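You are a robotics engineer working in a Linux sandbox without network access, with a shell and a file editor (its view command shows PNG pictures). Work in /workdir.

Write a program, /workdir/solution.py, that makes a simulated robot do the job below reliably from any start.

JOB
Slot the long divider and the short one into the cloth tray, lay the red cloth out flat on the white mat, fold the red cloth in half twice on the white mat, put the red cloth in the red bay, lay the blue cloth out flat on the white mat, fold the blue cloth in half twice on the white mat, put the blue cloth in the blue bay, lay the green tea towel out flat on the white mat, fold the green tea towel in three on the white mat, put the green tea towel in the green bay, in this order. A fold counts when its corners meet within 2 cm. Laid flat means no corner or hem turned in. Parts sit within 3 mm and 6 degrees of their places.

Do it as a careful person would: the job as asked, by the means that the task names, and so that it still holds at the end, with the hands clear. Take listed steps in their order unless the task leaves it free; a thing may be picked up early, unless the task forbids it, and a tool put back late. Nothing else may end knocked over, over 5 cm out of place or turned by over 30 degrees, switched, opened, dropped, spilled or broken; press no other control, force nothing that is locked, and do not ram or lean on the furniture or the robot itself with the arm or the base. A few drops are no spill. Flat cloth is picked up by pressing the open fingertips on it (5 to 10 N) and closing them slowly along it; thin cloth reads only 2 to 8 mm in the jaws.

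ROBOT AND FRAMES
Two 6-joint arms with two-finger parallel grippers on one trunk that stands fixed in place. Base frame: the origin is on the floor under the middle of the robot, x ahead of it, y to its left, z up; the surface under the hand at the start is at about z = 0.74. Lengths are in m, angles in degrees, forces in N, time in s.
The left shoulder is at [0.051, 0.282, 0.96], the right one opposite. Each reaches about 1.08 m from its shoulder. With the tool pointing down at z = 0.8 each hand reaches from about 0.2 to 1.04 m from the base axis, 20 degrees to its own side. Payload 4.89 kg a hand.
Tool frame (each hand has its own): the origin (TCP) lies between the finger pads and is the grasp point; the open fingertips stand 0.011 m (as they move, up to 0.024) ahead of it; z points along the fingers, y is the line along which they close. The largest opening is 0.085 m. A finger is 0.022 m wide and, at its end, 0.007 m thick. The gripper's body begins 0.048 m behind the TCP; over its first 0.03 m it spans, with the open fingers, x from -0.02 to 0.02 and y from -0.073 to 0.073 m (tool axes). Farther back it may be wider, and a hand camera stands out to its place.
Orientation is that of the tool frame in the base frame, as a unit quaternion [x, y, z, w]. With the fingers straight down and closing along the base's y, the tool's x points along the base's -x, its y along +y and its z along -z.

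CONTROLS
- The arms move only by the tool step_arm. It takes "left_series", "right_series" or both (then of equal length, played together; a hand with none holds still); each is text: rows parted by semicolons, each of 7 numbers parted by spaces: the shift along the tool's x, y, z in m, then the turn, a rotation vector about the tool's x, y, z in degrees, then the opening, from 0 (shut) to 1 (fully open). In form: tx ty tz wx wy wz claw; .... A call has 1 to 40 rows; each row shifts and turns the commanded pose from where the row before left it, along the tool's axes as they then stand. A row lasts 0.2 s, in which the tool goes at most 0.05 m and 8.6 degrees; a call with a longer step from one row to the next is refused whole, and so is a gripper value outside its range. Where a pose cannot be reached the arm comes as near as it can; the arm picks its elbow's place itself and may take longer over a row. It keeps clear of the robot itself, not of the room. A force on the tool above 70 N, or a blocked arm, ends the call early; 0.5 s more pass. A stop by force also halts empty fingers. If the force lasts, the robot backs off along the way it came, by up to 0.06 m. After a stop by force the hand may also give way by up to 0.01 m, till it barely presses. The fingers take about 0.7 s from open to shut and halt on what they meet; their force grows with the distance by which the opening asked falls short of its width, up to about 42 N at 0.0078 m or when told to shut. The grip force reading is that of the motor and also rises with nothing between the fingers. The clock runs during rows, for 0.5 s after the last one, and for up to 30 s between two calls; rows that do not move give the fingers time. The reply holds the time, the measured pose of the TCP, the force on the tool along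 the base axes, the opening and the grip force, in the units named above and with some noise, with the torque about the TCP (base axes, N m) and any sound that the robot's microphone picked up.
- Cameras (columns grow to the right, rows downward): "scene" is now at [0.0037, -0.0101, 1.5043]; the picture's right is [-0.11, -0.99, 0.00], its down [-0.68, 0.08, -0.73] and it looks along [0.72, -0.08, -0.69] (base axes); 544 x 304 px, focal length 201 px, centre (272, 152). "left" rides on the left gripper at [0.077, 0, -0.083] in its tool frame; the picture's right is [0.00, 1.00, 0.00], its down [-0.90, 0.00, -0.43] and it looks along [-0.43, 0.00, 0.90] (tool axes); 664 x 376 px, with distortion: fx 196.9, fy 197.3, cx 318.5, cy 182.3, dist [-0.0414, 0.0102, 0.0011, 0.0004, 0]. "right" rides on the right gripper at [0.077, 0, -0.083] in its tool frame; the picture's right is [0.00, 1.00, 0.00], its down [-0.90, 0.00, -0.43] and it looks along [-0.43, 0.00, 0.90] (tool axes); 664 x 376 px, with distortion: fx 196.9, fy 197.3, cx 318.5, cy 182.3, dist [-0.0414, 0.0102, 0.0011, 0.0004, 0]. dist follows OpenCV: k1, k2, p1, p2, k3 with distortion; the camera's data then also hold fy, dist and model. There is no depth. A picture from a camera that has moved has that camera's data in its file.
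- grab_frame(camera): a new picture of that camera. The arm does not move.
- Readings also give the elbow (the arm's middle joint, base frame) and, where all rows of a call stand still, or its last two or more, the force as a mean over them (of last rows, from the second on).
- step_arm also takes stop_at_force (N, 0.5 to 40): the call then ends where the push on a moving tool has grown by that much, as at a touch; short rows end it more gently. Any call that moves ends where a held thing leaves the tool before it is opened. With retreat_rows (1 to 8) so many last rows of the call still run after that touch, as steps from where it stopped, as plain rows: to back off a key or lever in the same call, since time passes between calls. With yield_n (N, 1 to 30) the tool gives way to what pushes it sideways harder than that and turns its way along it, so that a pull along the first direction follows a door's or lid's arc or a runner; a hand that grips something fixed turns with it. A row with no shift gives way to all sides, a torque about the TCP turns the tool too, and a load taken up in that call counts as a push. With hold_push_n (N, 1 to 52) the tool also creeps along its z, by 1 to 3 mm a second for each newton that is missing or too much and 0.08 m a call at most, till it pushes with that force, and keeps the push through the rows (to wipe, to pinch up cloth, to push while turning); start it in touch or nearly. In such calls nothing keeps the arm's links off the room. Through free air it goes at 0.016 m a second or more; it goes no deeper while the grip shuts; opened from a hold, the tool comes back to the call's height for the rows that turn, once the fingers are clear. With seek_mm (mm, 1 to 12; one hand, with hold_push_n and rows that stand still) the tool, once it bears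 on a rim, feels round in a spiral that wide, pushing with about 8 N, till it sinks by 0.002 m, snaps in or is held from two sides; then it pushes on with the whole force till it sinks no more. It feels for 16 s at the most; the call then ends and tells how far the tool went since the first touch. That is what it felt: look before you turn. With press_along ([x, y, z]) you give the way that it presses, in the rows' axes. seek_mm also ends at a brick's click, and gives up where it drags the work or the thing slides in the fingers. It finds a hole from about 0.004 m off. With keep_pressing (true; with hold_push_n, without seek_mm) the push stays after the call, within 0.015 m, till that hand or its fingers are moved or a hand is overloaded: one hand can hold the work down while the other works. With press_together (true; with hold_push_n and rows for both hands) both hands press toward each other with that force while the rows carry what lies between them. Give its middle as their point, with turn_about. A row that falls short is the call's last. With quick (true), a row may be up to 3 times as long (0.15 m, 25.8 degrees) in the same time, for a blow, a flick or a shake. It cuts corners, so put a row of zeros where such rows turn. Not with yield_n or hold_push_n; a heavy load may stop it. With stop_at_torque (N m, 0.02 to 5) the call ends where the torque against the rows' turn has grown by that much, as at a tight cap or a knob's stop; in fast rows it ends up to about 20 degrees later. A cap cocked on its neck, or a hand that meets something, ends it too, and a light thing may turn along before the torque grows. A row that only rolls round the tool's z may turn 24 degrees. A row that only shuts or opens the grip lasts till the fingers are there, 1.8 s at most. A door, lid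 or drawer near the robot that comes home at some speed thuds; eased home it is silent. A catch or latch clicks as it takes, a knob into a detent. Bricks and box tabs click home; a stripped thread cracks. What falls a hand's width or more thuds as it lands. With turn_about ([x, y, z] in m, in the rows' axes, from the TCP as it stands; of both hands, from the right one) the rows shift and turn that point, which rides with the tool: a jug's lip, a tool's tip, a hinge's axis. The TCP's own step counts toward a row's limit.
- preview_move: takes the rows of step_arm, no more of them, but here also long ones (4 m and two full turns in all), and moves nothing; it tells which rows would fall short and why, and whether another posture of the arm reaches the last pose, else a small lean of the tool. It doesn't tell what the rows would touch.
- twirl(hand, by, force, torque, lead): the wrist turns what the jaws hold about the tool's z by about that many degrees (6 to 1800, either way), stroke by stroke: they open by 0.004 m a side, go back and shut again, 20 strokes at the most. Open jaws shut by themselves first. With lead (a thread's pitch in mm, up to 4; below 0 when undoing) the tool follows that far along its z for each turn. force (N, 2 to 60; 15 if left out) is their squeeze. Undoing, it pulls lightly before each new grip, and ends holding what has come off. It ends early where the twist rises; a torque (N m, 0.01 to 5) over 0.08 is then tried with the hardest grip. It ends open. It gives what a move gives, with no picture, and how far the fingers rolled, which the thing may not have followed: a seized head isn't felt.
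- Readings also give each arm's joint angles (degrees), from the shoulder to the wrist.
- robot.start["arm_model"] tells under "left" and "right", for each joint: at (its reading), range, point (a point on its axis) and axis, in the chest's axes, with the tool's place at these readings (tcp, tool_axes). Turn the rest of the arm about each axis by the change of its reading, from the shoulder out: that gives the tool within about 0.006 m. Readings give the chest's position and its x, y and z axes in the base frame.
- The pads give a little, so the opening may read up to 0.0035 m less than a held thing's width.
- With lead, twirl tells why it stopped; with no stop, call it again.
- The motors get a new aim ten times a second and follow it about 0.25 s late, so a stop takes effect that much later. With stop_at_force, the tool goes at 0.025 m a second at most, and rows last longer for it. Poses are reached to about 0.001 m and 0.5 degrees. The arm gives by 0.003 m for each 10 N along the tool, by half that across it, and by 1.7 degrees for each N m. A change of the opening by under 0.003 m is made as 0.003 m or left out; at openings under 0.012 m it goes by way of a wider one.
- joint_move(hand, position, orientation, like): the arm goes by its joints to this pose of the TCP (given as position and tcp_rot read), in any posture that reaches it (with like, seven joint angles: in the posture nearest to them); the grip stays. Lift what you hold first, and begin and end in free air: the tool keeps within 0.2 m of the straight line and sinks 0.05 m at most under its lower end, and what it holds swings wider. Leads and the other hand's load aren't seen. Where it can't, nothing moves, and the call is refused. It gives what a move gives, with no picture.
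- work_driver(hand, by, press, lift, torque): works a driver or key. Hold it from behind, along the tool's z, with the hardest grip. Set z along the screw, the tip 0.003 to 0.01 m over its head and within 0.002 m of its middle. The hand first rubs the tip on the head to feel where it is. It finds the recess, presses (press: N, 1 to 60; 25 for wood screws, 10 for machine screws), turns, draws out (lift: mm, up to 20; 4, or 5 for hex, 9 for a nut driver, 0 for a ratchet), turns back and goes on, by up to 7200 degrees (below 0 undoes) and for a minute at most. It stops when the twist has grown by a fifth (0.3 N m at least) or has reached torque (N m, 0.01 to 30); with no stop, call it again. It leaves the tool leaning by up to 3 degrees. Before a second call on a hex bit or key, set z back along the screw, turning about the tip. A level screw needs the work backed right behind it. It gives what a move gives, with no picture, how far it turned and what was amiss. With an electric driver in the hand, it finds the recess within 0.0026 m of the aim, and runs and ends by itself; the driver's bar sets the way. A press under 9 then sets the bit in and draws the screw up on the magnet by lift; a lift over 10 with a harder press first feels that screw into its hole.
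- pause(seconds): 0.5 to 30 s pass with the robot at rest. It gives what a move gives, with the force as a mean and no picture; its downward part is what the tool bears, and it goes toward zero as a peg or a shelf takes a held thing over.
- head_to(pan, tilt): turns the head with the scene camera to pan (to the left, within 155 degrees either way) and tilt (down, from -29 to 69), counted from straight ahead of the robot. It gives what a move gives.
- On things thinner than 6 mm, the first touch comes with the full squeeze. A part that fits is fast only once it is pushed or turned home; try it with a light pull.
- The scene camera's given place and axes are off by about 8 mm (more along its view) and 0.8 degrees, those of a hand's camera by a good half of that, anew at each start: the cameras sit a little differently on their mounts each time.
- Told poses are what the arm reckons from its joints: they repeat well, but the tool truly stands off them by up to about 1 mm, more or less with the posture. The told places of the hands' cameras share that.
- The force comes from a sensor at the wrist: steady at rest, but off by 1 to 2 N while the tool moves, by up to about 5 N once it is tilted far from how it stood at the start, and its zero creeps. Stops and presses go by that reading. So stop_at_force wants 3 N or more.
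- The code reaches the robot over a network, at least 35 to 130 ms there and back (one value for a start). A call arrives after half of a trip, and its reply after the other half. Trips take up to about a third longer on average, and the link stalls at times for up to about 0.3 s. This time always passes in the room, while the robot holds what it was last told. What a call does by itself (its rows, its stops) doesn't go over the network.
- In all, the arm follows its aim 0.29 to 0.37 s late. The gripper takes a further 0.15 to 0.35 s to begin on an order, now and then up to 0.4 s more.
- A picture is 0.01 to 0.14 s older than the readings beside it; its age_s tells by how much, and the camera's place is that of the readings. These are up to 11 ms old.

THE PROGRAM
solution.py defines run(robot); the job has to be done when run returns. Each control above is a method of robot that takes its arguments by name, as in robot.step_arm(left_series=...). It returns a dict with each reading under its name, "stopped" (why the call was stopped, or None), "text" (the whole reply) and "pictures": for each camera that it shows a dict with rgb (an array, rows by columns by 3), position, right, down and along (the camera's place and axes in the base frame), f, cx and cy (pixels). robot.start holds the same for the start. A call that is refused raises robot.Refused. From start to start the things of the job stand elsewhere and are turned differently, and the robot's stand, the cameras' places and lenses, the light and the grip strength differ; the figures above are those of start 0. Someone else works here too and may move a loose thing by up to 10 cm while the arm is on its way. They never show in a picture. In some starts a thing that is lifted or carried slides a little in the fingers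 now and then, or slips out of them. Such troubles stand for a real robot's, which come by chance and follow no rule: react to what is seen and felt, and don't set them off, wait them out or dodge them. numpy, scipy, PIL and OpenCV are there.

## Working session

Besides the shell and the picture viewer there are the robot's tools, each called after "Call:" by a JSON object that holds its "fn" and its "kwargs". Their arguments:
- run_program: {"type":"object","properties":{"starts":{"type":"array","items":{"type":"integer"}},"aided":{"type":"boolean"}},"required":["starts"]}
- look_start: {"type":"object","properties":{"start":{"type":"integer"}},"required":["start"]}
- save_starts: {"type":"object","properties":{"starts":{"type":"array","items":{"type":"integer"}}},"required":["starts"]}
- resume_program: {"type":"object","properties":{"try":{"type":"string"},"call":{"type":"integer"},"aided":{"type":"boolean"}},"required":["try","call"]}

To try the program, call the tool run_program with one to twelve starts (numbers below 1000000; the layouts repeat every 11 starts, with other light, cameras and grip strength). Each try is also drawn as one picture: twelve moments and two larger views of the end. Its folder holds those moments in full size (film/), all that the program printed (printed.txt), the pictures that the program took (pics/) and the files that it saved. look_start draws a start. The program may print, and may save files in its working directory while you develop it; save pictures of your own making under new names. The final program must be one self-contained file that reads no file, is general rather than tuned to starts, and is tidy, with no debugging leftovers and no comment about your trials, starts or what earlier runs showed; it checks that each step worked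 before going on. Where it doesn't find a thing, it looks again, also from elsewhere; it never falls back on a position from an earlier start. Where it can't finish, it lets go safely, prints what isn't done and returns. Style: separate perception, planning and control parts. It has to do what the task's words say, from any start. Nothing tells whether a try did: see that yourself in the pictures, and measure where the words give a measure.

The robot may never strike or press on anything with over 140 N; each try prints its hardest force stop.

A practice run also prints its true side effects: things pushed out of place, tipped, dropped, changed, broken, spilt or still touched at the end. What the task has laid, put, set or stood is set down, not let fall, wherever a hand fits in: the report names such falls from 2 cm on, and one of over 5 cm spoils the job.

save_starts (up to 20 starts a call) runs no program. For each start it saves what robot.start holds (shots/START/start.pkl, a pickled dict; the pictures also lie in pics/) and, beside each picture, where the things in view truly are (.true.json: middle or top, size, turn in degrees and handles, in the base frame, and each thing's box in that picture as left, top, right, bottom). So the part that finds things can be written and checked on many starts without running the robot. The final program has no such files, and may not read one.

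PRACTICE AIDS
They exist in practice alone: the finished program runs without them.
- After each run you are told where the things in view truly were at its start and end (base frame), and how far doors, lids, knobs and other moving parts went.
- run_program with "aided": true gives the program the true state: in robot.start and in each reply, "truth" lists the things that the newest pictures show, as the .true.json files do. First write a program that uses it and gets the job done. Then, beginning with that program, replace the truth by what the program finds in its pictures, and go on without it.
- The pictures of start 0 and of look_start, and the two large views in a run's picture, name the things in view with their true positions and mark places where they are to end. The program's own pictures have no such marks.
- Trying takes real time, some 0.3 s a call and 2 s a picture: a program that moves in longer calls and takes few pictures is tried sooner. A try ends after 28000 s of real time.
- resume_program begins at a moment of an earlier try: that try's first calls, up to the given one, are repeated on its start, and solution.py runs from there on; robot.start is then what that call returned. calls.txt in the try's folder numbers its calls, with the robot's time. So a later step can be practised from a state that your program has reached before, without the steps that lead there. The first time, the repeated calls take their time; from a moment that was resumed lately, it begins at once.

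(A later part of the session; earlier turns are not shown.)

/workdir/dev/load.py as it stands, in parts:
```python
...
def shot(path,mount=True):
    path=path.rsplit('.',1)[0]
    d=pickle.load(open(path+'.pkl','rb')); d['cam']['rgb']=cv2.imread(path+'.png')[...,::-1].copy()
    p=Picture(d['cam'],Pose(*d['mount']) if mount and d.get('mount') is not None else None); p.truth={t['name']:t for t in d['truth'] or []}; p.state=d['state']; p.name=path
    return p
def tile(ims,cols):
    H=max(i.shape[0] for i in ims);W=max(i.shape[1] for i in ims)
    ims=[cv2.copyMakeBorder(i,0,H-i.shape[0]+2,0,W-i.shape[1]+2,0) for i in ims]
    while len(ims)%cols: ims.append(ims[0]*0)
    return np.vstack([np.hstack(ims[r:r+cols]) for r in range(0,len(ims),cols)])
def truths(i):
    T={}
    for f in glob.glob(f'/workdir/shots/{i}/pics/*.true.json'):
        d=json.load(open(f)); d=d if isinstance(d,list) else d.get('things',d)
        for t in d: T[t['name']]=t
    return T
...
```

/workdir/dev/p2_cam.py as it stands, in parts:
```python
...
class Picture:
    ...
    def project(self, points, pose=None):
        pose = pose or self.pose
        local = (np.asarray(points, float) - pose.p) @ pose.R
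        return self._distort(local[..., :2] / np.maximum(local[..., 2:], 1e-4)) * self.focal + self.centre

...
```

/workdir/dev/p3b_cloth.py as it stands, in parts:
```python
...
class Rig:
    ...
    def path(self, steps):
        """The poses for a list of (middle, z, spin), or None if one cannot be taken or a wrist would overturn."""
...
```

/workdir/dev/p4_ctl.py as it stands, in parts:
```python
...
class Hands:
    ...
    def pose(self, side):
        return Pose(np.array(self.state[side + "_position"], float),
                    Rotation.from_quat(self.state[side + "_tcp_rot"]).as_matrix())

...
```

```bash
cd /workdir; for f in dbg draw devlib xf x10 x9 fake load seq; do echo "#### $f"; cat dev/$f.py; done; cat dev/sum.sh; cat /tmp/fk_patch.py
```

```text
#### dbg

# ---- development only ----
import time, pickle, traceback
np.set_printoptions(precision=3,suppress=True,linewidth=200)
_LOG=[None]; _N=[0]; _T0=time.time(); _H=[None]
def log(*a):
    if _LOG[0] is None: _LOG[0]=open('log.txt','w')
    print(*a,file=_LOG[0],flush=True)
_call0=Hands.call
_ARMS={}
def _gap(H):
    if not _ARMS: _ARMS.update({h:ArmModel(H.robot.start['arm_model'][h],np.array(H.robot.start['chest position'])) for h in SIDES})
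    a,b=(_ARMS[h].posture(H.pose(h)) for h in SIDES); d=np.linalg.norm(a.balls[:,None]-b.balls[None],axis=2)-a.radii[:,None]-b.radii[None]
    return f"GAP {d.min():.3f} {tuple(int(i) for i in np.unravel_index(d.argmin(),d.shape))}" if d.min()<0.04 else ''
_EV=[None]
def ev(kind,**k):
    if _EV[0] is None: _EV[0]=open('events.pkl','wb')
    pickle.dump(dict(k,ev=kind,n=_N[0],poses={h:(p.p,p.R) for h,p in _H[0].poses().items()},open={h:_H[0].opening(h) for h in SIDES},truth=_H[0].state.get('truth')),_EV[0]); _EV[0].flush()
def _call(self,control,**k):
    _H[0]=self
    t=time.time(); c=self.state['clock']; r=_call0(self,control,**k); _N[0]+=1
    s=self.state
    extra=[l for l in r['text'].split('\n') if not l.startswith(('clock','left_','right_','chest','head','left joints','right joints','taken','hardest','stops so'))]
    log(f"[{_N[0]}] {control} {k.get('camera','')} {time.time()-t:.0f}s t={s['clock']}",
        *[f"{h[0]}:{np.array(s[h+'_position'])} o={s[h+'_opening']} F={s[h+'_force']}" for h in SIDES if h+'_series' in k],' | '.join(extra)[:230],_gap(self))
    if control=='grab_frame':
        d=dict(r['pictures'][k['camera']]); rgb=d.pop('rgb')
        cv2.imwrite(f"g{_N[0]:04d}_{k['camera']}.png",rgb[...,::-1])
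        m=self.mount.get(k['camera'])
        pickle.dump(dict(cam=d,truth=r.get('truth'),mount=None if m is None else (m.p,m.R),state={a:b for a,b in s.items() if a.startswith(SIDES)}),open(f"g{_N[0]:04d}_{k['camera']}.pkl",'wb'))
    return r
Hands.call=_call
def truth(name):
    for t in _H[0].state.get('truth') or []:
        if t['name'].startswith(name) and 'bay' not in t['name'].replace(name,'') and 'gun' not in t['name']: return t
def show(name,tag=''):
    t=truth(name); ev(tag,colour=name)
    if t is None: return
    c=np.array(t['own_corners']); log('    *',tag,name,'open',t['lies_open'],c.tolist(),'sides',np.linalg.norm(c-np.roll(c,-1,0),axis=1),'top',t['top_z'])
    return c
#### draw
def draw(pic,o,t=None,holds=(),text='',half=0.22,z=0.742):
    g=Grid(o.centre,half,0.001); im=pic.sample(pic.rgb,g.points(z)); im=(255*(np.clip(im,0,255)/255)**0.75).astype(np.uint8)[...,::-1].copy()
    P=lambda q:tuple(int(v) for v in g.to_pixels(q))
    cv2.polylines(im,[g.to_pixels(o.points).astype(np.int32)],True,(0,255,255),1)
    for c in o.corners():
        cv2.line(im,P(c.at),P(c.at-0.012*c.inward),(255,0,255),1); cv2.putText(im,f'{c.likeness*100:.0f}',P(c.at-0.02*c.inward+[0.005,-0.01]),0,0.5,(120,0,120),1)
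    if t:
        for q in t['own_corners']: cv2.circle(im,P(q),3,(0,255,0),-1)
        text=f"{text} op {t['lies_open']} A{o.area*1e4:.0f}"
    for k,h in enumerate(holds):
        col=(255,200,0) if k==0 else (200,200,200)
        for q in h.places: cv2.circle(im,P(q),9 if k==0 else 4,col,2 if k==0 else 1)
        if len(h.places)==2: cv2.line(im,P(h.places[0]),P(h.places[1]),col,1)
        if k==0: text+=f' {h.kind} {h.promise:.2f}'
    cv2.putText(im,text,(3,im.shape[0]-6),0,0.6,(0,0,0),3); cv2.putText(im,text,(3,im.shape[0]-6),0,0.6,(255,255,255),1)
    return im
#### devlib

STARTS={0: [0.6675, 0.2465, 1.0654], 1: [0.6712, 0.2277, 0.9949], 2: [0.6816, 0.1825, 0.9824], 3: [0.6405, 0.3532, 1.0058], 4: [0.7074, 0.3465, 0.9877], 5: [0.6525, 0.363, 0.9832], 6: [0.6418, 0.0818, 1.0111], 7: [0.5961, 0.2202, 1.0212], 8: [0.5319, 0.2737, 0.9953], 9: [0.5954, 0.0459, 0.9921], 10: [0.6101, 0.248, 1.0794]}
def which(robot): return min(STARTS,key=lambda k:length(np.array(STARTS[k])-robot.start['left_position']))
CL={'red':Cloth('red cloth','red',0.245,0.245),'blue':Cloth('blue cloth','blue',0.245,0.245),'green':Cloth('green tea towel','green',0.36,0.25)}
CUR=[None]
def aided_setup(robot):
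    H=Hands(robot); _H[0]=H; st=robot.start
    reach=Reach({h:ArmModel(st['arm_model'][h],np.array(st['chest position'])) for h in SIDES})
    mat=np.array(truth('white mat')['top']); reach.wall_y=mat[1]-0.555
    bench=Bench(mat[:2],0.0,np.array([0.29,0.38]),0.742,0.572)
    W=ClothHandler(H,Mover(H,reach),bench); W.note=lambda tag:show(CUR[0].colour,tag)
    return W
def snap(W,o,move=None,text=''):
    cv2.imwrite(f'd{_N[0]:04d}.png',draw(W.pictures[1],o,truth(CUR[0].colour),[move.hold] if move else [],text))
#### xf
def corners(C): return np.array(truth(C.colour)['own_corners'])
def tip_pose(tip,R,claw=0.0): return Pose(tip-finger_reach(claw)*R[:,2],R)
def spots_for(W,hold):
    ch=[c for sides in itertools.permutations(SIDES,len(hold.places)) for c in W.planner.pinch_choices(hold,sides)[:1]]
    if not ch: raise Setback('no pose')
    return min(ch,key=lambda c:c[0])[1]
def spread_log(C,tag):
    c=corners(C); show(C.colour,tag); log('      rel',((c-c.mean(0))*1000).round().astype(int).tolist(),'max',round(max(length((a-b)[:2]) for a in c for b in c)*1000))
def look(W,sides):
    for s in sides: W.hands.look(s)
def drape(W,C,spots,d,hang,end,roll,drag=0.05,low=0.008,pics=True):
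    """lift the held ridge, then lay it down drawing along d so that the middle of the hands ends at end"""
    H=W.hands; z=W.bench.mat_z; d=at_height(d,0)
    tips={s:at_height((p.p+finger_reach(0)*p.R[:,2])[:2],z) for s,p in spots.items()}; mid=np.mean(list(tips.values()),axis=0); end=at_height(end,z)
    def at(m,h,r): return {s:tip_pose(m+tips[s]-mid+h*UP,turn(np.cross(UP,d),r)@spots[s].R) for s in spots}
    H.move(dict(at(mid,hang+0.02,0),speed=0.15),dict(rows=1)); spread_log(C,'hang')
    if pics: look(W,spots)
    start=end-d*(hang+drag)
    H.move(dict(at(start,hang+0.02,0),speed=0.15),dict(at(start+d*0.015,hang-0.003,roll*0.3),speed=0.1),dict(at(start+d*(0.04+drag),hang-0.04,roll*0.6),speed=0.12),dict(at(end,low,roll),speed=0.12),dict(rows=1))
    spread_log(C,'laid')
    if pics: look(W,spots)
    H.move({s+'_claw':0.15 for s in spots},dict({s:H.pose(s).backed(0.035).raised(0.004) for s in spots},speed=0.1),{s:H.pose(s).backed(0.04).raised(0.07) for s in spots})
    spread_log(C,'released')
def iron(W,C,places,d,press=3,claw=0.0,layers=1):
    H=W.hands
    spots=spots_for(W,Hold('crease',places,unit(d),0.1,layers=layers,claw=claw)); push=W.touch(spots,claw)
    n=max(1,int(length(d)/0.006))
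    H.nudge({s:[((push[s]-press)/ARM_STIFFNESS*UP,claw),(0*UP,claw)]+[(at_height(d/n,0),claw)]*n+[(0*UP,claw)] for s in spots})
    H.move({s:H.pose(s).raised(0.05) for s in spots}); show(C.colour,'ironed')
#### x10
def run(robot):
  try:
    W=aided_setup(robot); H=W.hands; C=CUR[0]=CL['red']; c=corners(C)[:,:2]; show('red','start'); work=c.mean(0)
    o=np.argsort(c[:,0]); near=o[:2][np.argsort(c[o[:2],1])]; far=o[2:][np.argsort(c[o[2:],1])]
    v=unit(c[near[1]]-c[near[0]]); u=unit(c[far].mean(0)-c[near].mean(0))
    iron(W,C,(c[near[0]]+0.012*u+0.012*v,c[near[1]]+0.012*u-0.012*v),-0.002*u)
    snap(W,W.view(C,work),None,'ironed'); c=corners(C)[:,:2]
    m=(c[near]+c[far])/2; w=unit(m[1]-m[0])
    spots=spots_for(W,Hold('crease',(m[0]+0.018*w,m[1]-0.018*w),left_of(w),0.12,claw=0.4))
    W.pinch(spots,6,0.4); look(W,spots)
    drape(W,C,spots,-u,0.105,m.mean(0)-0.05*u,50)
    o=W.view(C,work); snap(W,o,None,'f1'); c=corners(C)[:,:2]
    q=o.quad(); mids=(q+np.roll(q,-1,0))/2; a,b=mids[np.argmin(mids[:,0])],mids[np.argmax(mids[:,0])]; w=unit(b-a); cm=c.mean(0); a=a+left_of(w)*((cm-a)@left_of(w)); b=b+left_of(w)*((cm-b)@left_of(w))
    p=(a+b)/2+0.015*w
    spots=spots_for(W,Hold('crease',(p,),left_of(w),0.12,layers=2,claw=0.45))
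    W.pinch(spots,7,0.45); look(W,spots); s=list(spots)[0]; d=left_of(w)*(1 if s=='left' else -1)
    drape(W,C,spots,d,0.105,p+0.05*d,50)
    o=W.view(C,work); snap(W,o,None,'f2')
  except Exception: log(traceback.format_exc())
  log('real',time.time()-_T0)
#### x9
import os
RNG=np.random.default_rng(int.from_bytes(os.urandom(4),'little'))
def pick(*a): return a[int(RNG.integers(len(a)))]
def real_setup(robot):
    H=Hands(robot); _H[0]=H; st=robot.start
    reach=Reach({h:ArmModel(st['arm_model'][h],np.array(st['chest position'])) for h in SIDES}); M=Mover(H,reach)
    b=survey(H,M); log('  survey',b,truth('white mat'))
    W=ClothHandler(H,M,b); W.note=lambda tag:show(CUR[0].colour,tag)
    return W
PINCH={'A':(0.015,0.28,0),'B':(0.015,0.45,0.015),'C':(0.012,0.40,0),'E':(0.008,0.45,0),'D':(0.017,0.34,0)}
VAR={}
def variant():
    global HEM_INSET
    VAR.update(pinch=pick(*PINCH),press=pick(2.5,5.0),release=pick('plain','high','roll')); HEM_INSET=PINCH[VAR['pinch']][0]
def release(self,move,d=None):
    H=self.hands; v=VAR['release'] if move.hold.kind in('hem','part','fold') else 'plain'
    if d is None: d=at_height(turn(UP,move.fall[-1][2])[:2,:2]@move.hold.outward,0)
    S=list(move.spots); P={s:H.pose(s) for s in S}
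    if v=='roll':
        Q={s:Pose(P[s].p+0.014*d+0.002*UP,turn(np.cross(UP,d),32)@P[s].R) for s in S}
        if all(self.reach.fits(s,Q[s]) for s in S) and self.reach.apart({**H.poses(),**Q})>0.015:
            return H.move(Q,dict(rows=1),{s+'_claw':0.3 for s in S},dict({s:Q[s].backed(0.03).raised(0.01) for s in S},speed=0.1),dict({s:P[s].raised(0.07) for s in S}))
        VAR['release']=v='plain'
    if v=='plain': return self.let_go(S)
    if v=='high': H.move(dict({s:P[s].raised(0.012).shifted(-0.004*d) for s in S},speed=0.1),dict(rows=1),{s+'_claw':0.9 for s in S},dict(rows=1),{s:P[s].backed(0.06) for s in S})
ClothHandler.release=release
_hh=hem_holds; _th=tip_holds
def _filter(hs,C):
    c=np.array(truth(C.colour)['own_corners'])[:,:2]
    for h in hs:
        h.claw,h.slide=PINCH[VAR['pinch']][1:]
        for p in h.places[:2 if h.kind=='hem' else 1]:
            if not np.linalg.norm(c-p,axis=1).min()<0.04: h.promise*=0.35
    return hs
def hem_holds(o,C): return _filter(_hh(o,C),C)
def tip_holds(o,C): return _filter(_th(o,C),C)
def corners(C): return np.array(truth(C.colour)['own_corners'])
def spots_for(W,hold):
    ch=[c for sides in itertools.permutations(SIDES) for c in W.planner.pinch_choices(hold,sides)[:1]]
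    if not ch: raise Setback('no pose')
    return min(ch,key=lambda c:c[0])[1]
def wipe(W,C,places,d,press,layers,tag):
    H=W.hands; claw=0.3
    spots=spots_for(W,Hold('crease',places,unit(d),0.1,layers=layers,claw=claw)); push=W.touch(spots,claw); W.note('prewipe')
    n=int(length(d)/0.005)
    H.nudge({s:[((push[s]-press)/ARM_STIFFNESS*UP,claw),(0*UP,claw)]+[(at_height(d/n,0),claw)]*n+[(0*UP,claw)] for s in spots})
    H.move({s:H.pose(s).raised(0.05) for s in spots}); ev('wipe',d=d,press=press,layers=layers,tag=tag,push=push); log('   wipe',tag,d,press,push); W.note('wiped')
def near_far(c):
    o=np.argsort(c[:,0]); a,b=o[:2],o[2:]
    return a[np.argsort(c[a,1])],b[np.argsort(c[b,1])]
def fold_tests(W,C,o,work):
    H=W.hands; c=corners(C)[:,:2]; near,far=near_far(c)
    sgn=pick(1,-1) if C.colour=='red' else 0
    if sgn and RNG.random()<0.6:
        k=np.argsort(sgn*c[:,1])[2:]; wipe(W,C,tuple(c[i]+0.04*unit(c.mean(0)-c[i]) for i in k),np.array([0,sgn*0.02]),pick(1.5,4.0),1,'drag')
        o=W.view(C,work); snap(W,o,None,'dragged'); c=corners(C)[:,:2]
    variant(); src,dst=pick((near,far),(far,near))
    u=unit(c[dst].mean(0)-c[src].mean(0)); v=unit(c[src[1]]-c[src[0]]); L=length(c[dst].mean(0)-c[src].mean(0))
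    hold=Hold('fold',(c[src[0]]+HEM_INSET*u+0.015*v,c[src[1]]+HEM_INSET*u-0.015*v),-u,L,claw=PINCH[VAR['pinch']][1],slide=PINCH[VAR['pinch']][2])
    spots=spots_for(W,hold); move=Move(hold,spots,[],[],0); snap(W,o,move,'fold '+VAR['pinch']+VAR['release'])
    if not W.pinch(spots,VAR['press'],hold.claw,at_height(u*hold.slide,0)): W.note('missed'); return W.let_go(spots)
    rig=Rig(W.reach,{s:H.pose(s) for s in spots}); z=W.bench.mat_z; a=c[src].mean(0); h=L/2-0.03
    steps=[(rig.middle+0.01*u,z+0.025,0),(a+u*L*0.3,z+0.72*h,0),(a+u*L/2,z+h,0),(a+u*L*0.68,z+0.72*h,0),(a+u*(L-0.04),z+0.022,0),(a+u*(L-0.03),z+0.008,0)]
    W.follow(rig.path(steps),0.1); W.note('foldlaid'); W.release(move,at_height(u,0)); ev('fold',var=dict(VAR),src=src,dst=dst,u=u); log('   fold',VAR)
    o=W.view(C,work); W.note('folded'); snap(W,o,None,'folded')
    for _ in range(2):
        c=corners(C)[:,:2]; p=pick(1.5,4.0); sg=pick(1,-1)
        wipe(W,C,(c[dst[0]]-0.055*u+0.035*v,c[dst[1]]-0.055*u-0.035*v),u*sg*0.02,p,2,f'top{sg}')
    o=W.view(C,work); snap(W,o,None,'wiped')
    for _ in range(3):
        c=corners(C)[:,:2]; ins,claw=pick((0.015,0.28),(0.03,0.28),(0.045,0.4)); p=pick(1.0,2.5)
        hold=Hold('hem',(c[src[0]]-ins*u+0.018*v,c[src[1]]-ins*u-0.018*v),u,C.short-ins,layers=2,claw=claw)
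        m=W.planner.plan(hold,o.centre,C)
        if m is None: return
        W.note('pretop'); ok=W.pinch(m.spots,p,claw); op=[H.opening(s) for s in m.spots]; P={s:H.pose(s) for s in m.spots}
        if ok: H.move(dict({s:P[s].raised(0.06).shifted(at_height(-0.02*u,0)) for s in P},speed=0.12))
        ev('top',ins=ins,claw=claw,press=p,src=src,dst=dst,op=op); log('   top',ins,claw,p,op); W.note('toplift'); z=corners(C)[:,2]
        if ok and z[dst].max()<0.752:
            rig=Rig(W.reach,m.spots); W.follow(rig.path(m.rise[1:]),0.18); W.follow(rig.path(m.fall),0.15); return W.let_go(P)
        if ok: H.move(dict({s:P[s].raised(0.006) for s in P},speed=0.12))
        W.let_go(P)
def run(robot):
    k=which(robot); log('layout',k); C=CUR[0]=CL['green' if k in (0,3,7,10) else 'red']
    try:
        W=real_setup(robot); H=W.hands
        work=W.bench.mat+[0,np.clip(-0.02-W.bench.mat[1],-0.06,0.06)*(C.colour=='red')]; at=W.bench.mat+([-0.02,0.26] if C.colour=='red' else [-0.04,0.44]); tried=[]; hems=0
        while time.time()-_T0<1900 and _N[0]<(150 if os.getcwd()=='/tmp/fk' else 9999):
          try:
            o=W.view(C,at); W.note('view'); at=work
            if o is None: log('   none'); at=np.array(truth(C.colour)['centre'][:2]); continue
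            op=truth(C.colour)['lies_open']; hems+=op>0.85
            if C.colour=='red' and op>0.93 and hems>=3 or os.getcwd()=='/tmp/fk' and len(tried)==2: hems=0; tried.append('fold'); fold_tests(W,C,o,work); continue
            variant(); m=W.choose(o,C,tried); tried.append(m.hold.kind); snap(W,o,m,f"{k} {VAR['pinch']}{VAR['release'][0]}")
            log('   plan',m.hold.kind,round(m.hold.promise,2),'cost',round(m.cost,2),'spin',round(m.fall[0][2]),'draw',round(wrap(bearing(m.hold.outward)+m.fall[0][2])),list(m.spots),VAR)
            ev('plan',hold=dict(vars(m.hold)),spots={s:(p.p,p.R) for s,p in m.spots.items()},var=dict(VAR),spin=m.fall[0][2])
            W.lift_and_lay(m,C,VAR['press']); ev('done',var=dict(VAR))
          except (Setback,TypeError): log(traceback.format_exc()); W.let_go(SIDES)
    except Exception: log(traceback.format_exc())
    log('real',time.time()-_T0)
#### fake
# kinematic stand-in for catching errors: python3 dev/fake.py START picture-folder
import sys,os,pickle,glob,numpy as np,cv2
from scipy.spatial.transform import Rotation as Ro
class Fake:
    class Refused(Exception): pass
    def __init__(s,i,folder):
        s.start=pickle.load(open(f'/workdir/shots/{i}/start.pkl','rb')); s.st={k:v for k,v in s.start.items() if k!='pictures'}
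        s.g={c:sorted(glob.glob(f'{folder}/g*_{c}.pkl')) for c in ('left','right','scene')}; s.n={c:0 for c in s.g}
        s.st['truth']=s.start['truth']=pickle.load(open(s.g['left'][0],'rb'))['truth']; s.st['stopped']=None; s.st['text']=''
    def step_arm(s,**k):
        for h in ('left','right'):
            if h+'_series' not in k: continue
            p=np.array(s.st[h+'_position']); R=Ro.from_quat(s.st[h+'_tcp_rot'])
            rows=k[h+'_series'].split(';'); assert len(rows)<=40
            for r in rows:
                v=np.array(r.split(),float); assert np.linalg.norm(v[:3])<=0.05 and np.linalg.norm(v[3:6])<=8.6,v
                p=p+R.apply(v[:3]); R=R*Ro.from_rotvec(v[3:6],degrees=True)
            s.st.update({h+'_position':p.round(4).tolist(),h+'_tcp_rot':R.as_quat().tolist(),h+'_opening':max(0.002,round(v[6]*0.085,4)),h+'_force':[0,0,round(max(0,0.7665-p[2])*3300,1)]})
        s.st['clock']=round(s.st['clock']+0.2*len(rows)+0.5,1)
        return dict(s.st)
    def pause(s,**k): return dict(s.st)
    head_to=pause
    def grab_frame(s,camera):
        f=s.g[camera][s.n[camera]%len(s.g[camera])]; s.n[camera]+=1
        d=pickle.load(open(f,'rb')); d['cam']['rgb']=cv2.imread(f[:-3]+'png')[...,::-1].copy(); s.st['truth']=d['truth']
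        return dict(pictures={camera:d['cam']},truth=d['truth'],text='')
r=Fake(int(sys.argv[1]),os.path.abspath(sys.argv[2])); os.makedirs('/tmp/fk',exist_ok=True); os.chdir('/tmp/fk')
g={'__name__':'sol'}; import types; m=types.ModuleType('sol'); sys.modules['sol']=m
exec(compile(open('/workdir/solution.py').read(),'/workdir/solution.py','exec'),m.__dict__); m.run(r)
#### load
import sys, os, pickle, json, glob
PARTS=sorted(glob.glob('/workdir/dev/p[0-9]*.py'))
for f in PARTS: exec(compile(open(f).read(),f,'exec'))
np.set_printoptions(precision=3,suppress=True,linewidth=200)
def start(i): return pickle.load(open(f'/workdir/shots/{i}/start.pkl','rb'))
def shot(path,mount=True):
    path=path.rsplit('.',1)[0]
    d=pickle.load(open(path+'.pkl','rb')); d['cam']['rgb']=cv2.imread(path+'.png')[...,::-1].copy()
    p=Picture(d['cam'],Pose(*d['mount']) if mount and d.get('mount') is not None else None); p.truth={t['name']:t for t in d['truth'] or []}; p.state=d['state']; p.name=path
    return p
def tile(ims,cols):
    H=max(i.shape[0] for i in ims);W=max(i.shape[1] for i in ims)
    ims=[cv2.copyMakeBorder(i,0,H-i.shape[0]+2,0,W-i.shape[1]+2,0) for i in ims]
    while len(ims)%cols: ims.append(ims[0]*0)
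    return np.vstack([np.hstack(ims[r:r+cols]) for r in range(0,len(ims),cols)])
def truths(i):
    T={}
    for f in glob.glob(f'/workdir/shots/{i}/pics/*.true.json'):
        d=json.load(open(f)); d=d if isinstance(d,list) else d.get('things',d)
        for t in d: T[t['name']]=t
    return T
def reach_of(i):
    st=start(i); r=Reach({h:ArmModel(st['arm_model'][h],np.array(st['chest position'])) for h in SIDES}); r.wall_y=truths(i)['white mat']['top'][1]-0.555; return r
def events(path):
    out=[]
    with open(path+'/events.pkl','rb') as f:
        try:
            while True:
                e=pickle.load(f); e['T']={t['name']:t for t in e['truth'] or []}; out.append(e)
        except EOFError: pass
    return out
NAMES={'red':'red cloth','blue':'blue cloth','green':'green tea towel'}
def own(e,c=None): return np.array(e['T'][NAMES[c or e['colour']]]['own_corners'])
def opn(e,c=None): return e['T'][NAMES[c or e['colour']]]['lies_open']
def topz(e,c=None): return e['T'][NAMES[c or e['colour']]]['top_z']
def runs(r): return sorted(glob.glob(f'/workdir/runs/{r}_start*'),key=lambda p:int(p.split('start')[1]))
#### seq
# seq.py RUN SIZE COLS start:first:last ...   (drawn rounds)
import sys
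exec(open('/workdir/dev/load.py').read())
run,size,cols=sys.argv[1],int(sys.argv[2]),int(sys.argv[3]); ims=[]
for a in sys.argv[4:]:
    s,i,j=map(int,a.split(':'))
    row=[cv2.resize(cv2.imread(f),(size,size),interpolation=cv2.INTER_AREA) for f in sorted(glob.glob(f'/workdir/runs/{run}_start{s}/d*.png'))[i:j]]
    ims+=row+[row[0]*0]*(-len(row)%cols)
cv2.imwrite('/workdir/v/a.png',tile(ims,cols))
#!/bin/bash
for d in $(ls -d runs/$1_start* | sort -V); do echo -n "$(basename $d | cut -d t -f3): "; grep -v '^\[' $d/log.txt | awk '/ plan /{printf "%s(%s)",$2,$3; l=0; p=1} /\* lifted/{l=1} /   fold /{printf "FOLD"} /\* (view|fold1|fold2|folded|stowed)/{printf "%s %s ",(p&&!l)?"X":"",$5; p=0} /^real/{printf "| %ds",$2} /^[A-Za-z.]*(Error|Setback)/{printf "%s ",$0}'; echo; done
survey=lambda H,M:(setattr(M.reach,'wall_y',-0.635),mat_views(H,M,Bench(np.array([0.74,-0.08]),0,np.array([.29,.38]),.742,.572)),H.mount.update({s:small_pose(np.zeros(6)) for s in SIDES}),Bench(np.array([0.74,-0.08]),0,np.array([.29,.38]),.742,.572))[-1]
```

```bash
cd /workdir; ls runs/014_start8 | head -60; grep -v '^\[' runs/014_start8/log.txt | cut -c1-260; python3 - <<'E'
exec(open('/workdir/dev/load.py').read())
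d='/workdir/runs/014_start8/'
fs=sorted(glob.glob(d+'g*.png'))
ims=[cv2.resize(cv2.imread(f),(498,282)) for f in fs]
for f,i in zip(fs,ims): cv2.putText(i,os.path.basename(f),(3,15),0,0.5,(0,0,255),1)
cv2.imwrite('/workdir/v/a.png',tile(ims,4))
cv2.imwrite('/workdir/v/b.png',tile([cv2.imread(f) for f in sorted(glob.glob(d+'d*.png'))],3))
E
```

```text
calls.txt
d0007.png
d0022.png
d0035.png
events.pkl
film
film.png
g0006_left.pkl
g0006_left.png
g0007_right.pkl
g0007_right.png
g0011_right.pkl
g0011_right.png
g0012_left.pkl
g0012_left.png
g0014_right.pkl
g0014_right.png
g0015_left.pkl
g0015_left.png
g0017_right.pkl
g0017_right.png
g0018_left.pkl
g0018_left.png
g0021_left.pkl
g0021_left.png
g0022_right.pkl
g0022_right.png
g0027_right.pkl
g0027_right.png
g0029_right.pkl
g0029_right.png
g0031_right.pkl
g0031_right.png
g0034_left.pkl
g0034_left.png
g0035_right.pkl
g0035_right.png
log.txt
pics
printed.txt
solution.py
    * start red open 0.98 [[0.633, 0.1, 0.743], [0.629, -0.139, 0.747], [0.865, -0.145, 0.751], [0.862, 0.101, 0.743]] sides [0.239 0.236 0.246 0.229] top 0.753
    * ironed red open 0.98 [[0.624, 0.099, 0.743], [0.626, -0.14, 0.747], [0.865, -0.145, 0.751], [0.862, 0.102, 0.743]] sides [0.239 0.239 0.247 0.238] top 0.752
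    * hang red open 0.08 [[0.738, 0.101, 0.758], [0.742, -0.141, 0.758], [0.753, -0.147, 0.758], [0.739, 0.098, 0.761]] sides [0.242 0.013 0.245 0.004] top 0.879
      rel [[-5, 123, -1], [-1, -119, -1], [10, -125, -1], [-4, 120, 2]] max 248
    * laid red open 0.51 [[0.798, 0.102, 0.752], [0.802, -0.139, 0.747], [0.801, -0.145, 0.755], [0.801, 0.101, 0.753]] sides [0.241 0.01  0.246 0.003] top 0.757
      rel [[-3, 122, 0], [1, -119, -5], [0, -125, 3], [0, 121, 1]] max 247
    * released red open 0.52 [[0.798, 0.101, 0.752], [0.803, -0.139, 0.747], [0.802, -0.145, 0.755], [0.802, 0.101, 0.752]] sides [0.24  0.01  0.246 0.004] top 0.756
      rel [[-3, 122, 0], [2, -119, -5], [1, -124, 3], [1, 122, 0]] max 246
    * hang red open 0.07 [[0.796, -0.011, 0.754], [0.798, -0.03, 0.755], [0.807, -0.041, 0.76], [0.796, -0.009, 0.756]] sides [0.019 0.015 0.034 0.003] top 0.879
      rel [[-3, 12, -2], [-1, -7, -1], [8, -18, 4], [-3, 14, 0]] max 34
    * laid red open 0.27 [[0.801, 0.041, 0.759], [0.8, 0.041, 0.75], [0.813, 0.029, 0.744], [0.797, 0.041, 0.757]] sides [0.009 0.019 0.024 0.004] top 0.763
      rel [[-2, 3, 6], [-3, 3, -3], [10, -9, -9], [-6, 3, 4]] max 20
    * released red open 0.28 [[0.801, 0.042, 0.758], [0.8, 0.042, 0.749], [0.813, 0.029, 0.744], [0.797, 0.041, 0.757]] sides [0.009 0.019 0.024 0.004] top 0.763
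      rel [[-2, 4, 6], [-3, 4, -3], [10, -9, -8], [-6, 3, 5]] max 20
real 395.6968774795532
```

View /workdir/v/a.png

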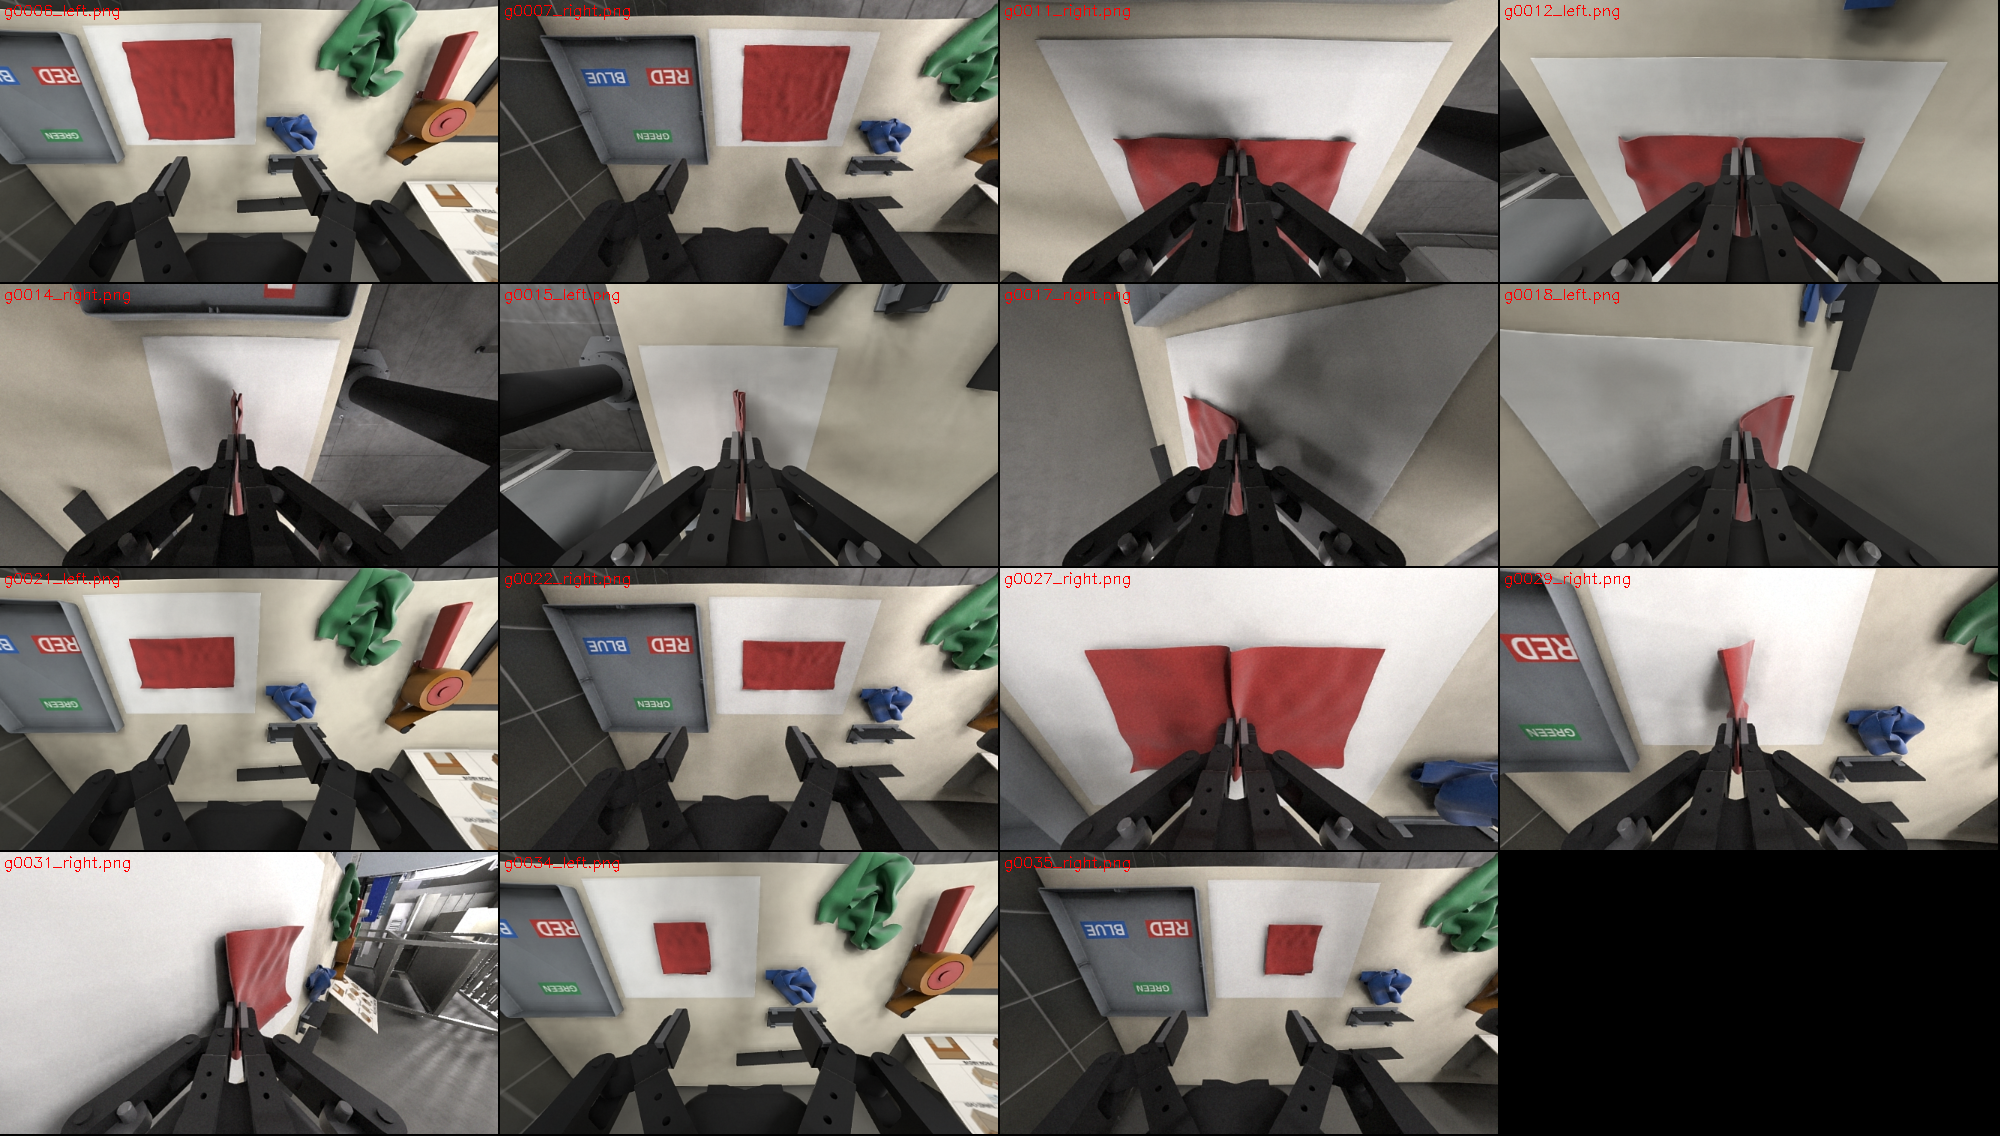

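View /workdir/v/b.png

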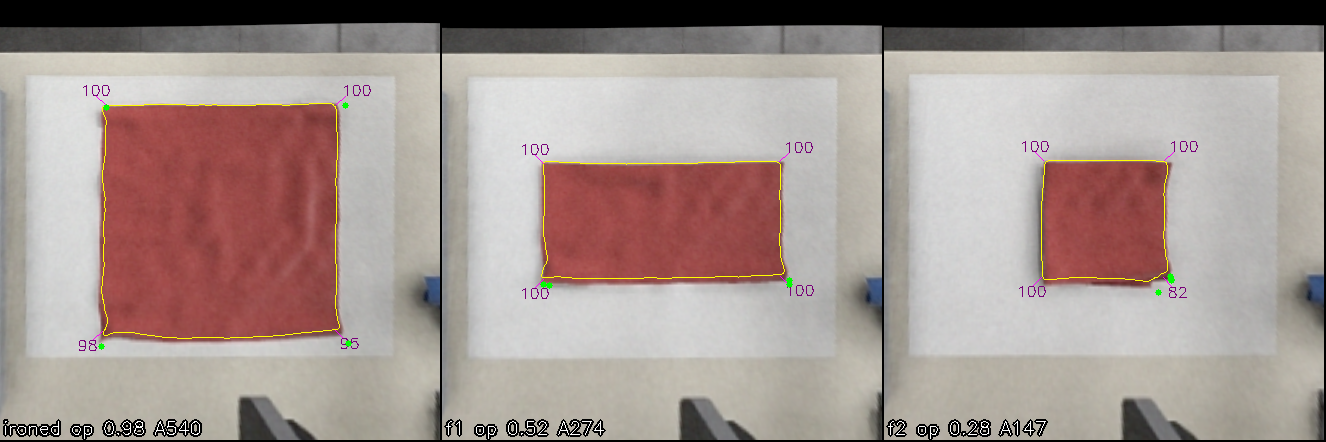

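```bash
cd /workdir; python3 - <<'E'
exec(open('/workdir/dev/load.py').read())
d='/workdir/runs/012_start0/'
fs=sorted(glob.glob(d+'g*.png'))
print([os.path.basename(f) for f in fs][:30])
for f in fs[12:21]:
    p=shot(f); s='left' if 'left' in f else 'right'; print(os.path.basename(f),p.state[s+'_position'],p.pose.p,p.pose.R[:,2])
T=truths(0)
for k,v in T.items():
    if 'cloth tray' in k or 'divid' in k or 'bay' in k: print(k,v)
ims=[cv2.imread(f) for f in fs[12:21]]
for f,i in zip(fs[12:21],ims): cv2.putText(i,os.path.basename(f),(3,15),0,0.5,(0,0,255),1)
cv2.imwrite('/workdir/v/a.png',tile(ims,3))
E
```

```text
['g0001_left.png', 'g0002_right.png', 'g0005_right.png', 'g0007_right.png', 'g0009_right.png', 'g0011_right.png', 'g0014_left.png', 'g0016_left.png', 'g0018_left.png', 'g0020_left.png', 'g0023_right.png', 'g0025_right.png', 'g0027_right.png', 'g0029_right.png', 'g0031_right.png', 'g0033_right.png', 'g0036_left.png', 'g0038_left.png', 'g0040_left.png', 'g0042_left.png', 'g0043_right.png', 'g0052_left.png', 'g0053_right.png', 'g0062_left.png', 'g0063_right.png', 'g0071_left.png', 'g0072_right.png', 'g0080_left.png', 'g0081_right.png', 'g0089_left.png']
g0027_right.png [0.7686, -0.4687, 0.8599] [ 0.768 -0.386  0.941] [ 0.01  -0.483 -0.875]
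g0029_right.png [0.6682, -0.4478, 0.8592] [ 0.592 -0.448  0.946] [ 0.425  0.003 -0.905]
g0031_right.png [0.7693, -0.2879, 0.8406] [ 0.693 -0.288  0.927] [ 0.424  0.007 -0.906]
g0033_right.png [0.7678, -0.4086, 0.859] [ 0.834 -0.446  0.946] [-0.368  0.212 -0.905]
g0036_left.png [0.8574, 0.0695, 0.9998] [0.774 0.072 1.077] [ 0.45  -0.    -0.893]
g0038_left.png [0.8589, 0.2724, 0.9993] [0.777 0.274 1.078] [ 0.436  0.006 -0.9  ]
g0040_left.png [0.8974, 0.1717, 0.9] [0.817 0.172 0.979] [ 0.422  0.016 -0.906]
g0042_left.png [0.7183, 0.3169, 1.0306] [0.637 0.318 1.11 ] [ 0.431  0.011 -0.902]
g0043_right.png [0.717, 0.0479, 1.0338] [0.641 0.047 1.12 ] [ 0.428  0.007 -0.904]
long divider {'name': 'long divider', 'centre': [1.071, 0.129, 0.765], 'size': [0.314, 0.013, 0.05], 'yaw': 50.0, 'tilt': 0, 'foot_top_z': [0.74, 0.79], 'box': [240, 255, 318, 311]}
short divider {'name': 'short divider', 'centre': [0.936, 0.209, 0.771], 'size': [0.158, 0.003, 0.05], 'yaw': -85.0, 'tilt': 0, 'foot_top_z': [0.746, 0.796], 'box': [268, 236, 334, 255]}
red bay {'name': 'red bay', 'top': [0.692, -0.37, 0.744], 'size': [0.156, 0.159], 'yaw': -90.0}
blue bay {'name': 'blue bay', 'top': [0.692, -0.53, 0.744], 'size': [0.156, 0.159], 'yaw': -90.0}
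green bay {'name': 'green bay', 'top': [0.851, -0.45, 0.744], 'size': [0.316, 0.151], 'yaw': -90.0}
divider stand {'name': 'divider stand', 'centre': [0.958, 0.21, 0.751], 'size': [0.15, 0.07, 0.022], 'yaw': -85.0, 'tilt': 0, 'foot_top_z': [0.74, 0.762], 'box': [273, 231, 332, 258]}
cloth tray {'name': 'cloth tray', 'centre': [0.77, -0.45, 0.757], 'size': [0.322, 0.32, 0.035], 'yaw': -90.0, 'tilt': 0, 'foot_top_z': [0.74, 0.775], 'box': [-29, 104, 116, 244]}
```

View /workdir/v/a.png

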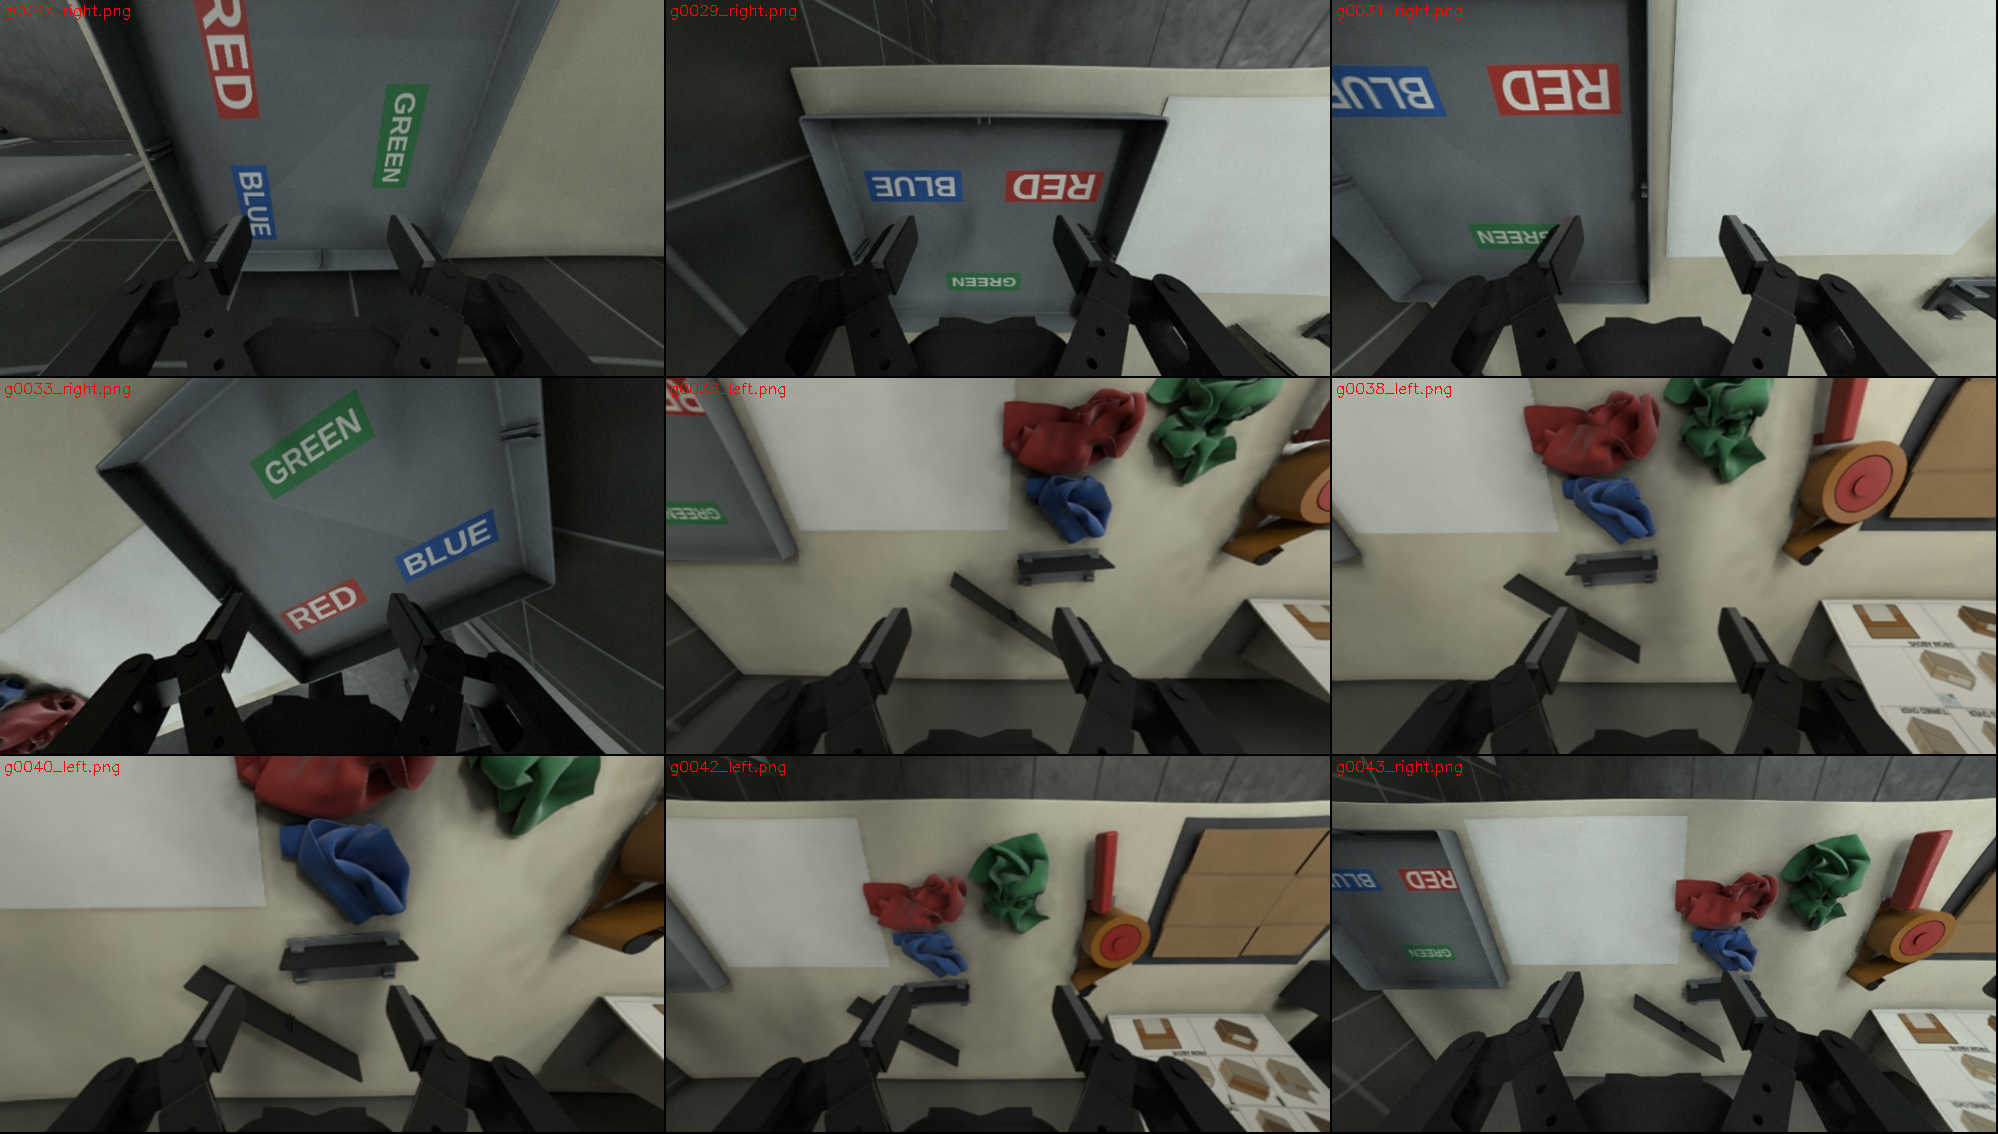

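```bash
cd /workdir; python3 - <<'E'
exec(open('/workdir/dev/load.py').read())
def crop(p,pt,r=40,k=6):
    u,v=p.project(pt).astype(int); im=(255*(np.clip(p.rgb,0,255)/255)**0.55).astype(np.uint8)[...,::-1]
    im=cv2.copyMakeBorder(im,200,200,200,200,0)
    u=np.clip(u,-100,760);v=np.clip(v,-100,470)
    return cv2.resize(im[v+200-r:v+200+r,u+200-r:u+200+r],None,fx=k,fy=k,interpolation=cv2.INTER_CUBIC)
ims=[]
for s in (0,3):
  d=f'/workdir/runs/012_start{s}/'
  fs=sorted(glob.glob(d+'g*.png'))[10:19]
  P=[shot(f) for f in fs]
  c=np.array([0.77,-0.45,0.765])
  for i,pt in ((2,[-.157,0,0]),(3,[-.157,0,0]),(4,[0,.158,0]),(5,[0,-.158,0])): ims.append(crop(P[i],c+pt))
for s in (0,1,5,9):
  d=f'/workdir/runs/012_start{s}/'
  f=sorted(glob.glob(d+'g*.png'))[18]; p=shot(f); T=truths(s)
  ims.append(crop(p,np.array(T['long divider']['centre']),80,3))
cv2.imwrite('/workdir/v/a.png',tile(ims,4))
for s in range(11):
    T=truths(s); print(s,[ (k[:5],T[k]['centre'],T[k]['yaw'],T[k].get('tilt')) for k in ('long divider','short divider','divider stand') if k in T])
E
```

```text
0 [('long ', [1.071, 0.129, 0.765], 50.0, 0), ('short', [0.936, 0.209, 0.771], -85.0, 0), ('divid', [0.958, 0.21, 0.751], -85.0, 0)]
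1 [('long ', [1.021, 0.113, 0.771], -82.0, 0), ('short', [0.978, 0.106, 0.771], -82.0, 0), ('divid', [0.999, 0.11, 0.751], -82.0, 0)]
2 [('long ', [1.031, 0.042, 0.771], -63.0, 0), ('short', [0.992, 0.022, 0.771], -63.0, 0), ('divid', [1.011, 0.032, 0.751], -63.0, 0)]
3 [('long ', [1.009, 0.194, 0.771], -65.0, 0), ('short', [0.969, 0.175, 0.771], -65.0, 0)]
4 [('long ', [0.964, 0.29, 0.765], -94.0, 0), ('short', [1.058, 0.19, 0.771], -108.0, 0)]
5 [('long ', [0.984, 0.158, 0.771], -92.0, 0), ('short', [0.94, 0.16, 0.771], -92.0, 0), ('divid', [0.962, 0.159, 0.751], -92.0, 0)]
6 [('long ', [1.056, -0.154, 0.765], 84.0, 0), ('short', [0.937, 0.006, 0.771], -97.0, 0), ('divid', [0.959, 0.004, 0.751], -97.0, 0)]
7 [('long ', [1.073, 0.195, 0.765], 78.0, 0), ('short', [0.93, 0.202, 0.771], -92.0, 0)]
8 [('long ', [1.109, 0.263, 0.765], -86.0, 0), ('short', [0.933, 0.28, 0.771], -90.0, 0)]
9 [('long ', [0.978, -0.108, 0.771], -81.0, 0), ('short', [0.935, -0.114, 0.771], -81.0, 0)]
10 [('long ', [1.098, 0.28, 0.765], -104.0, 0), ('short', [0.93, 0.21, 0.771], -93.0, 0)]
```

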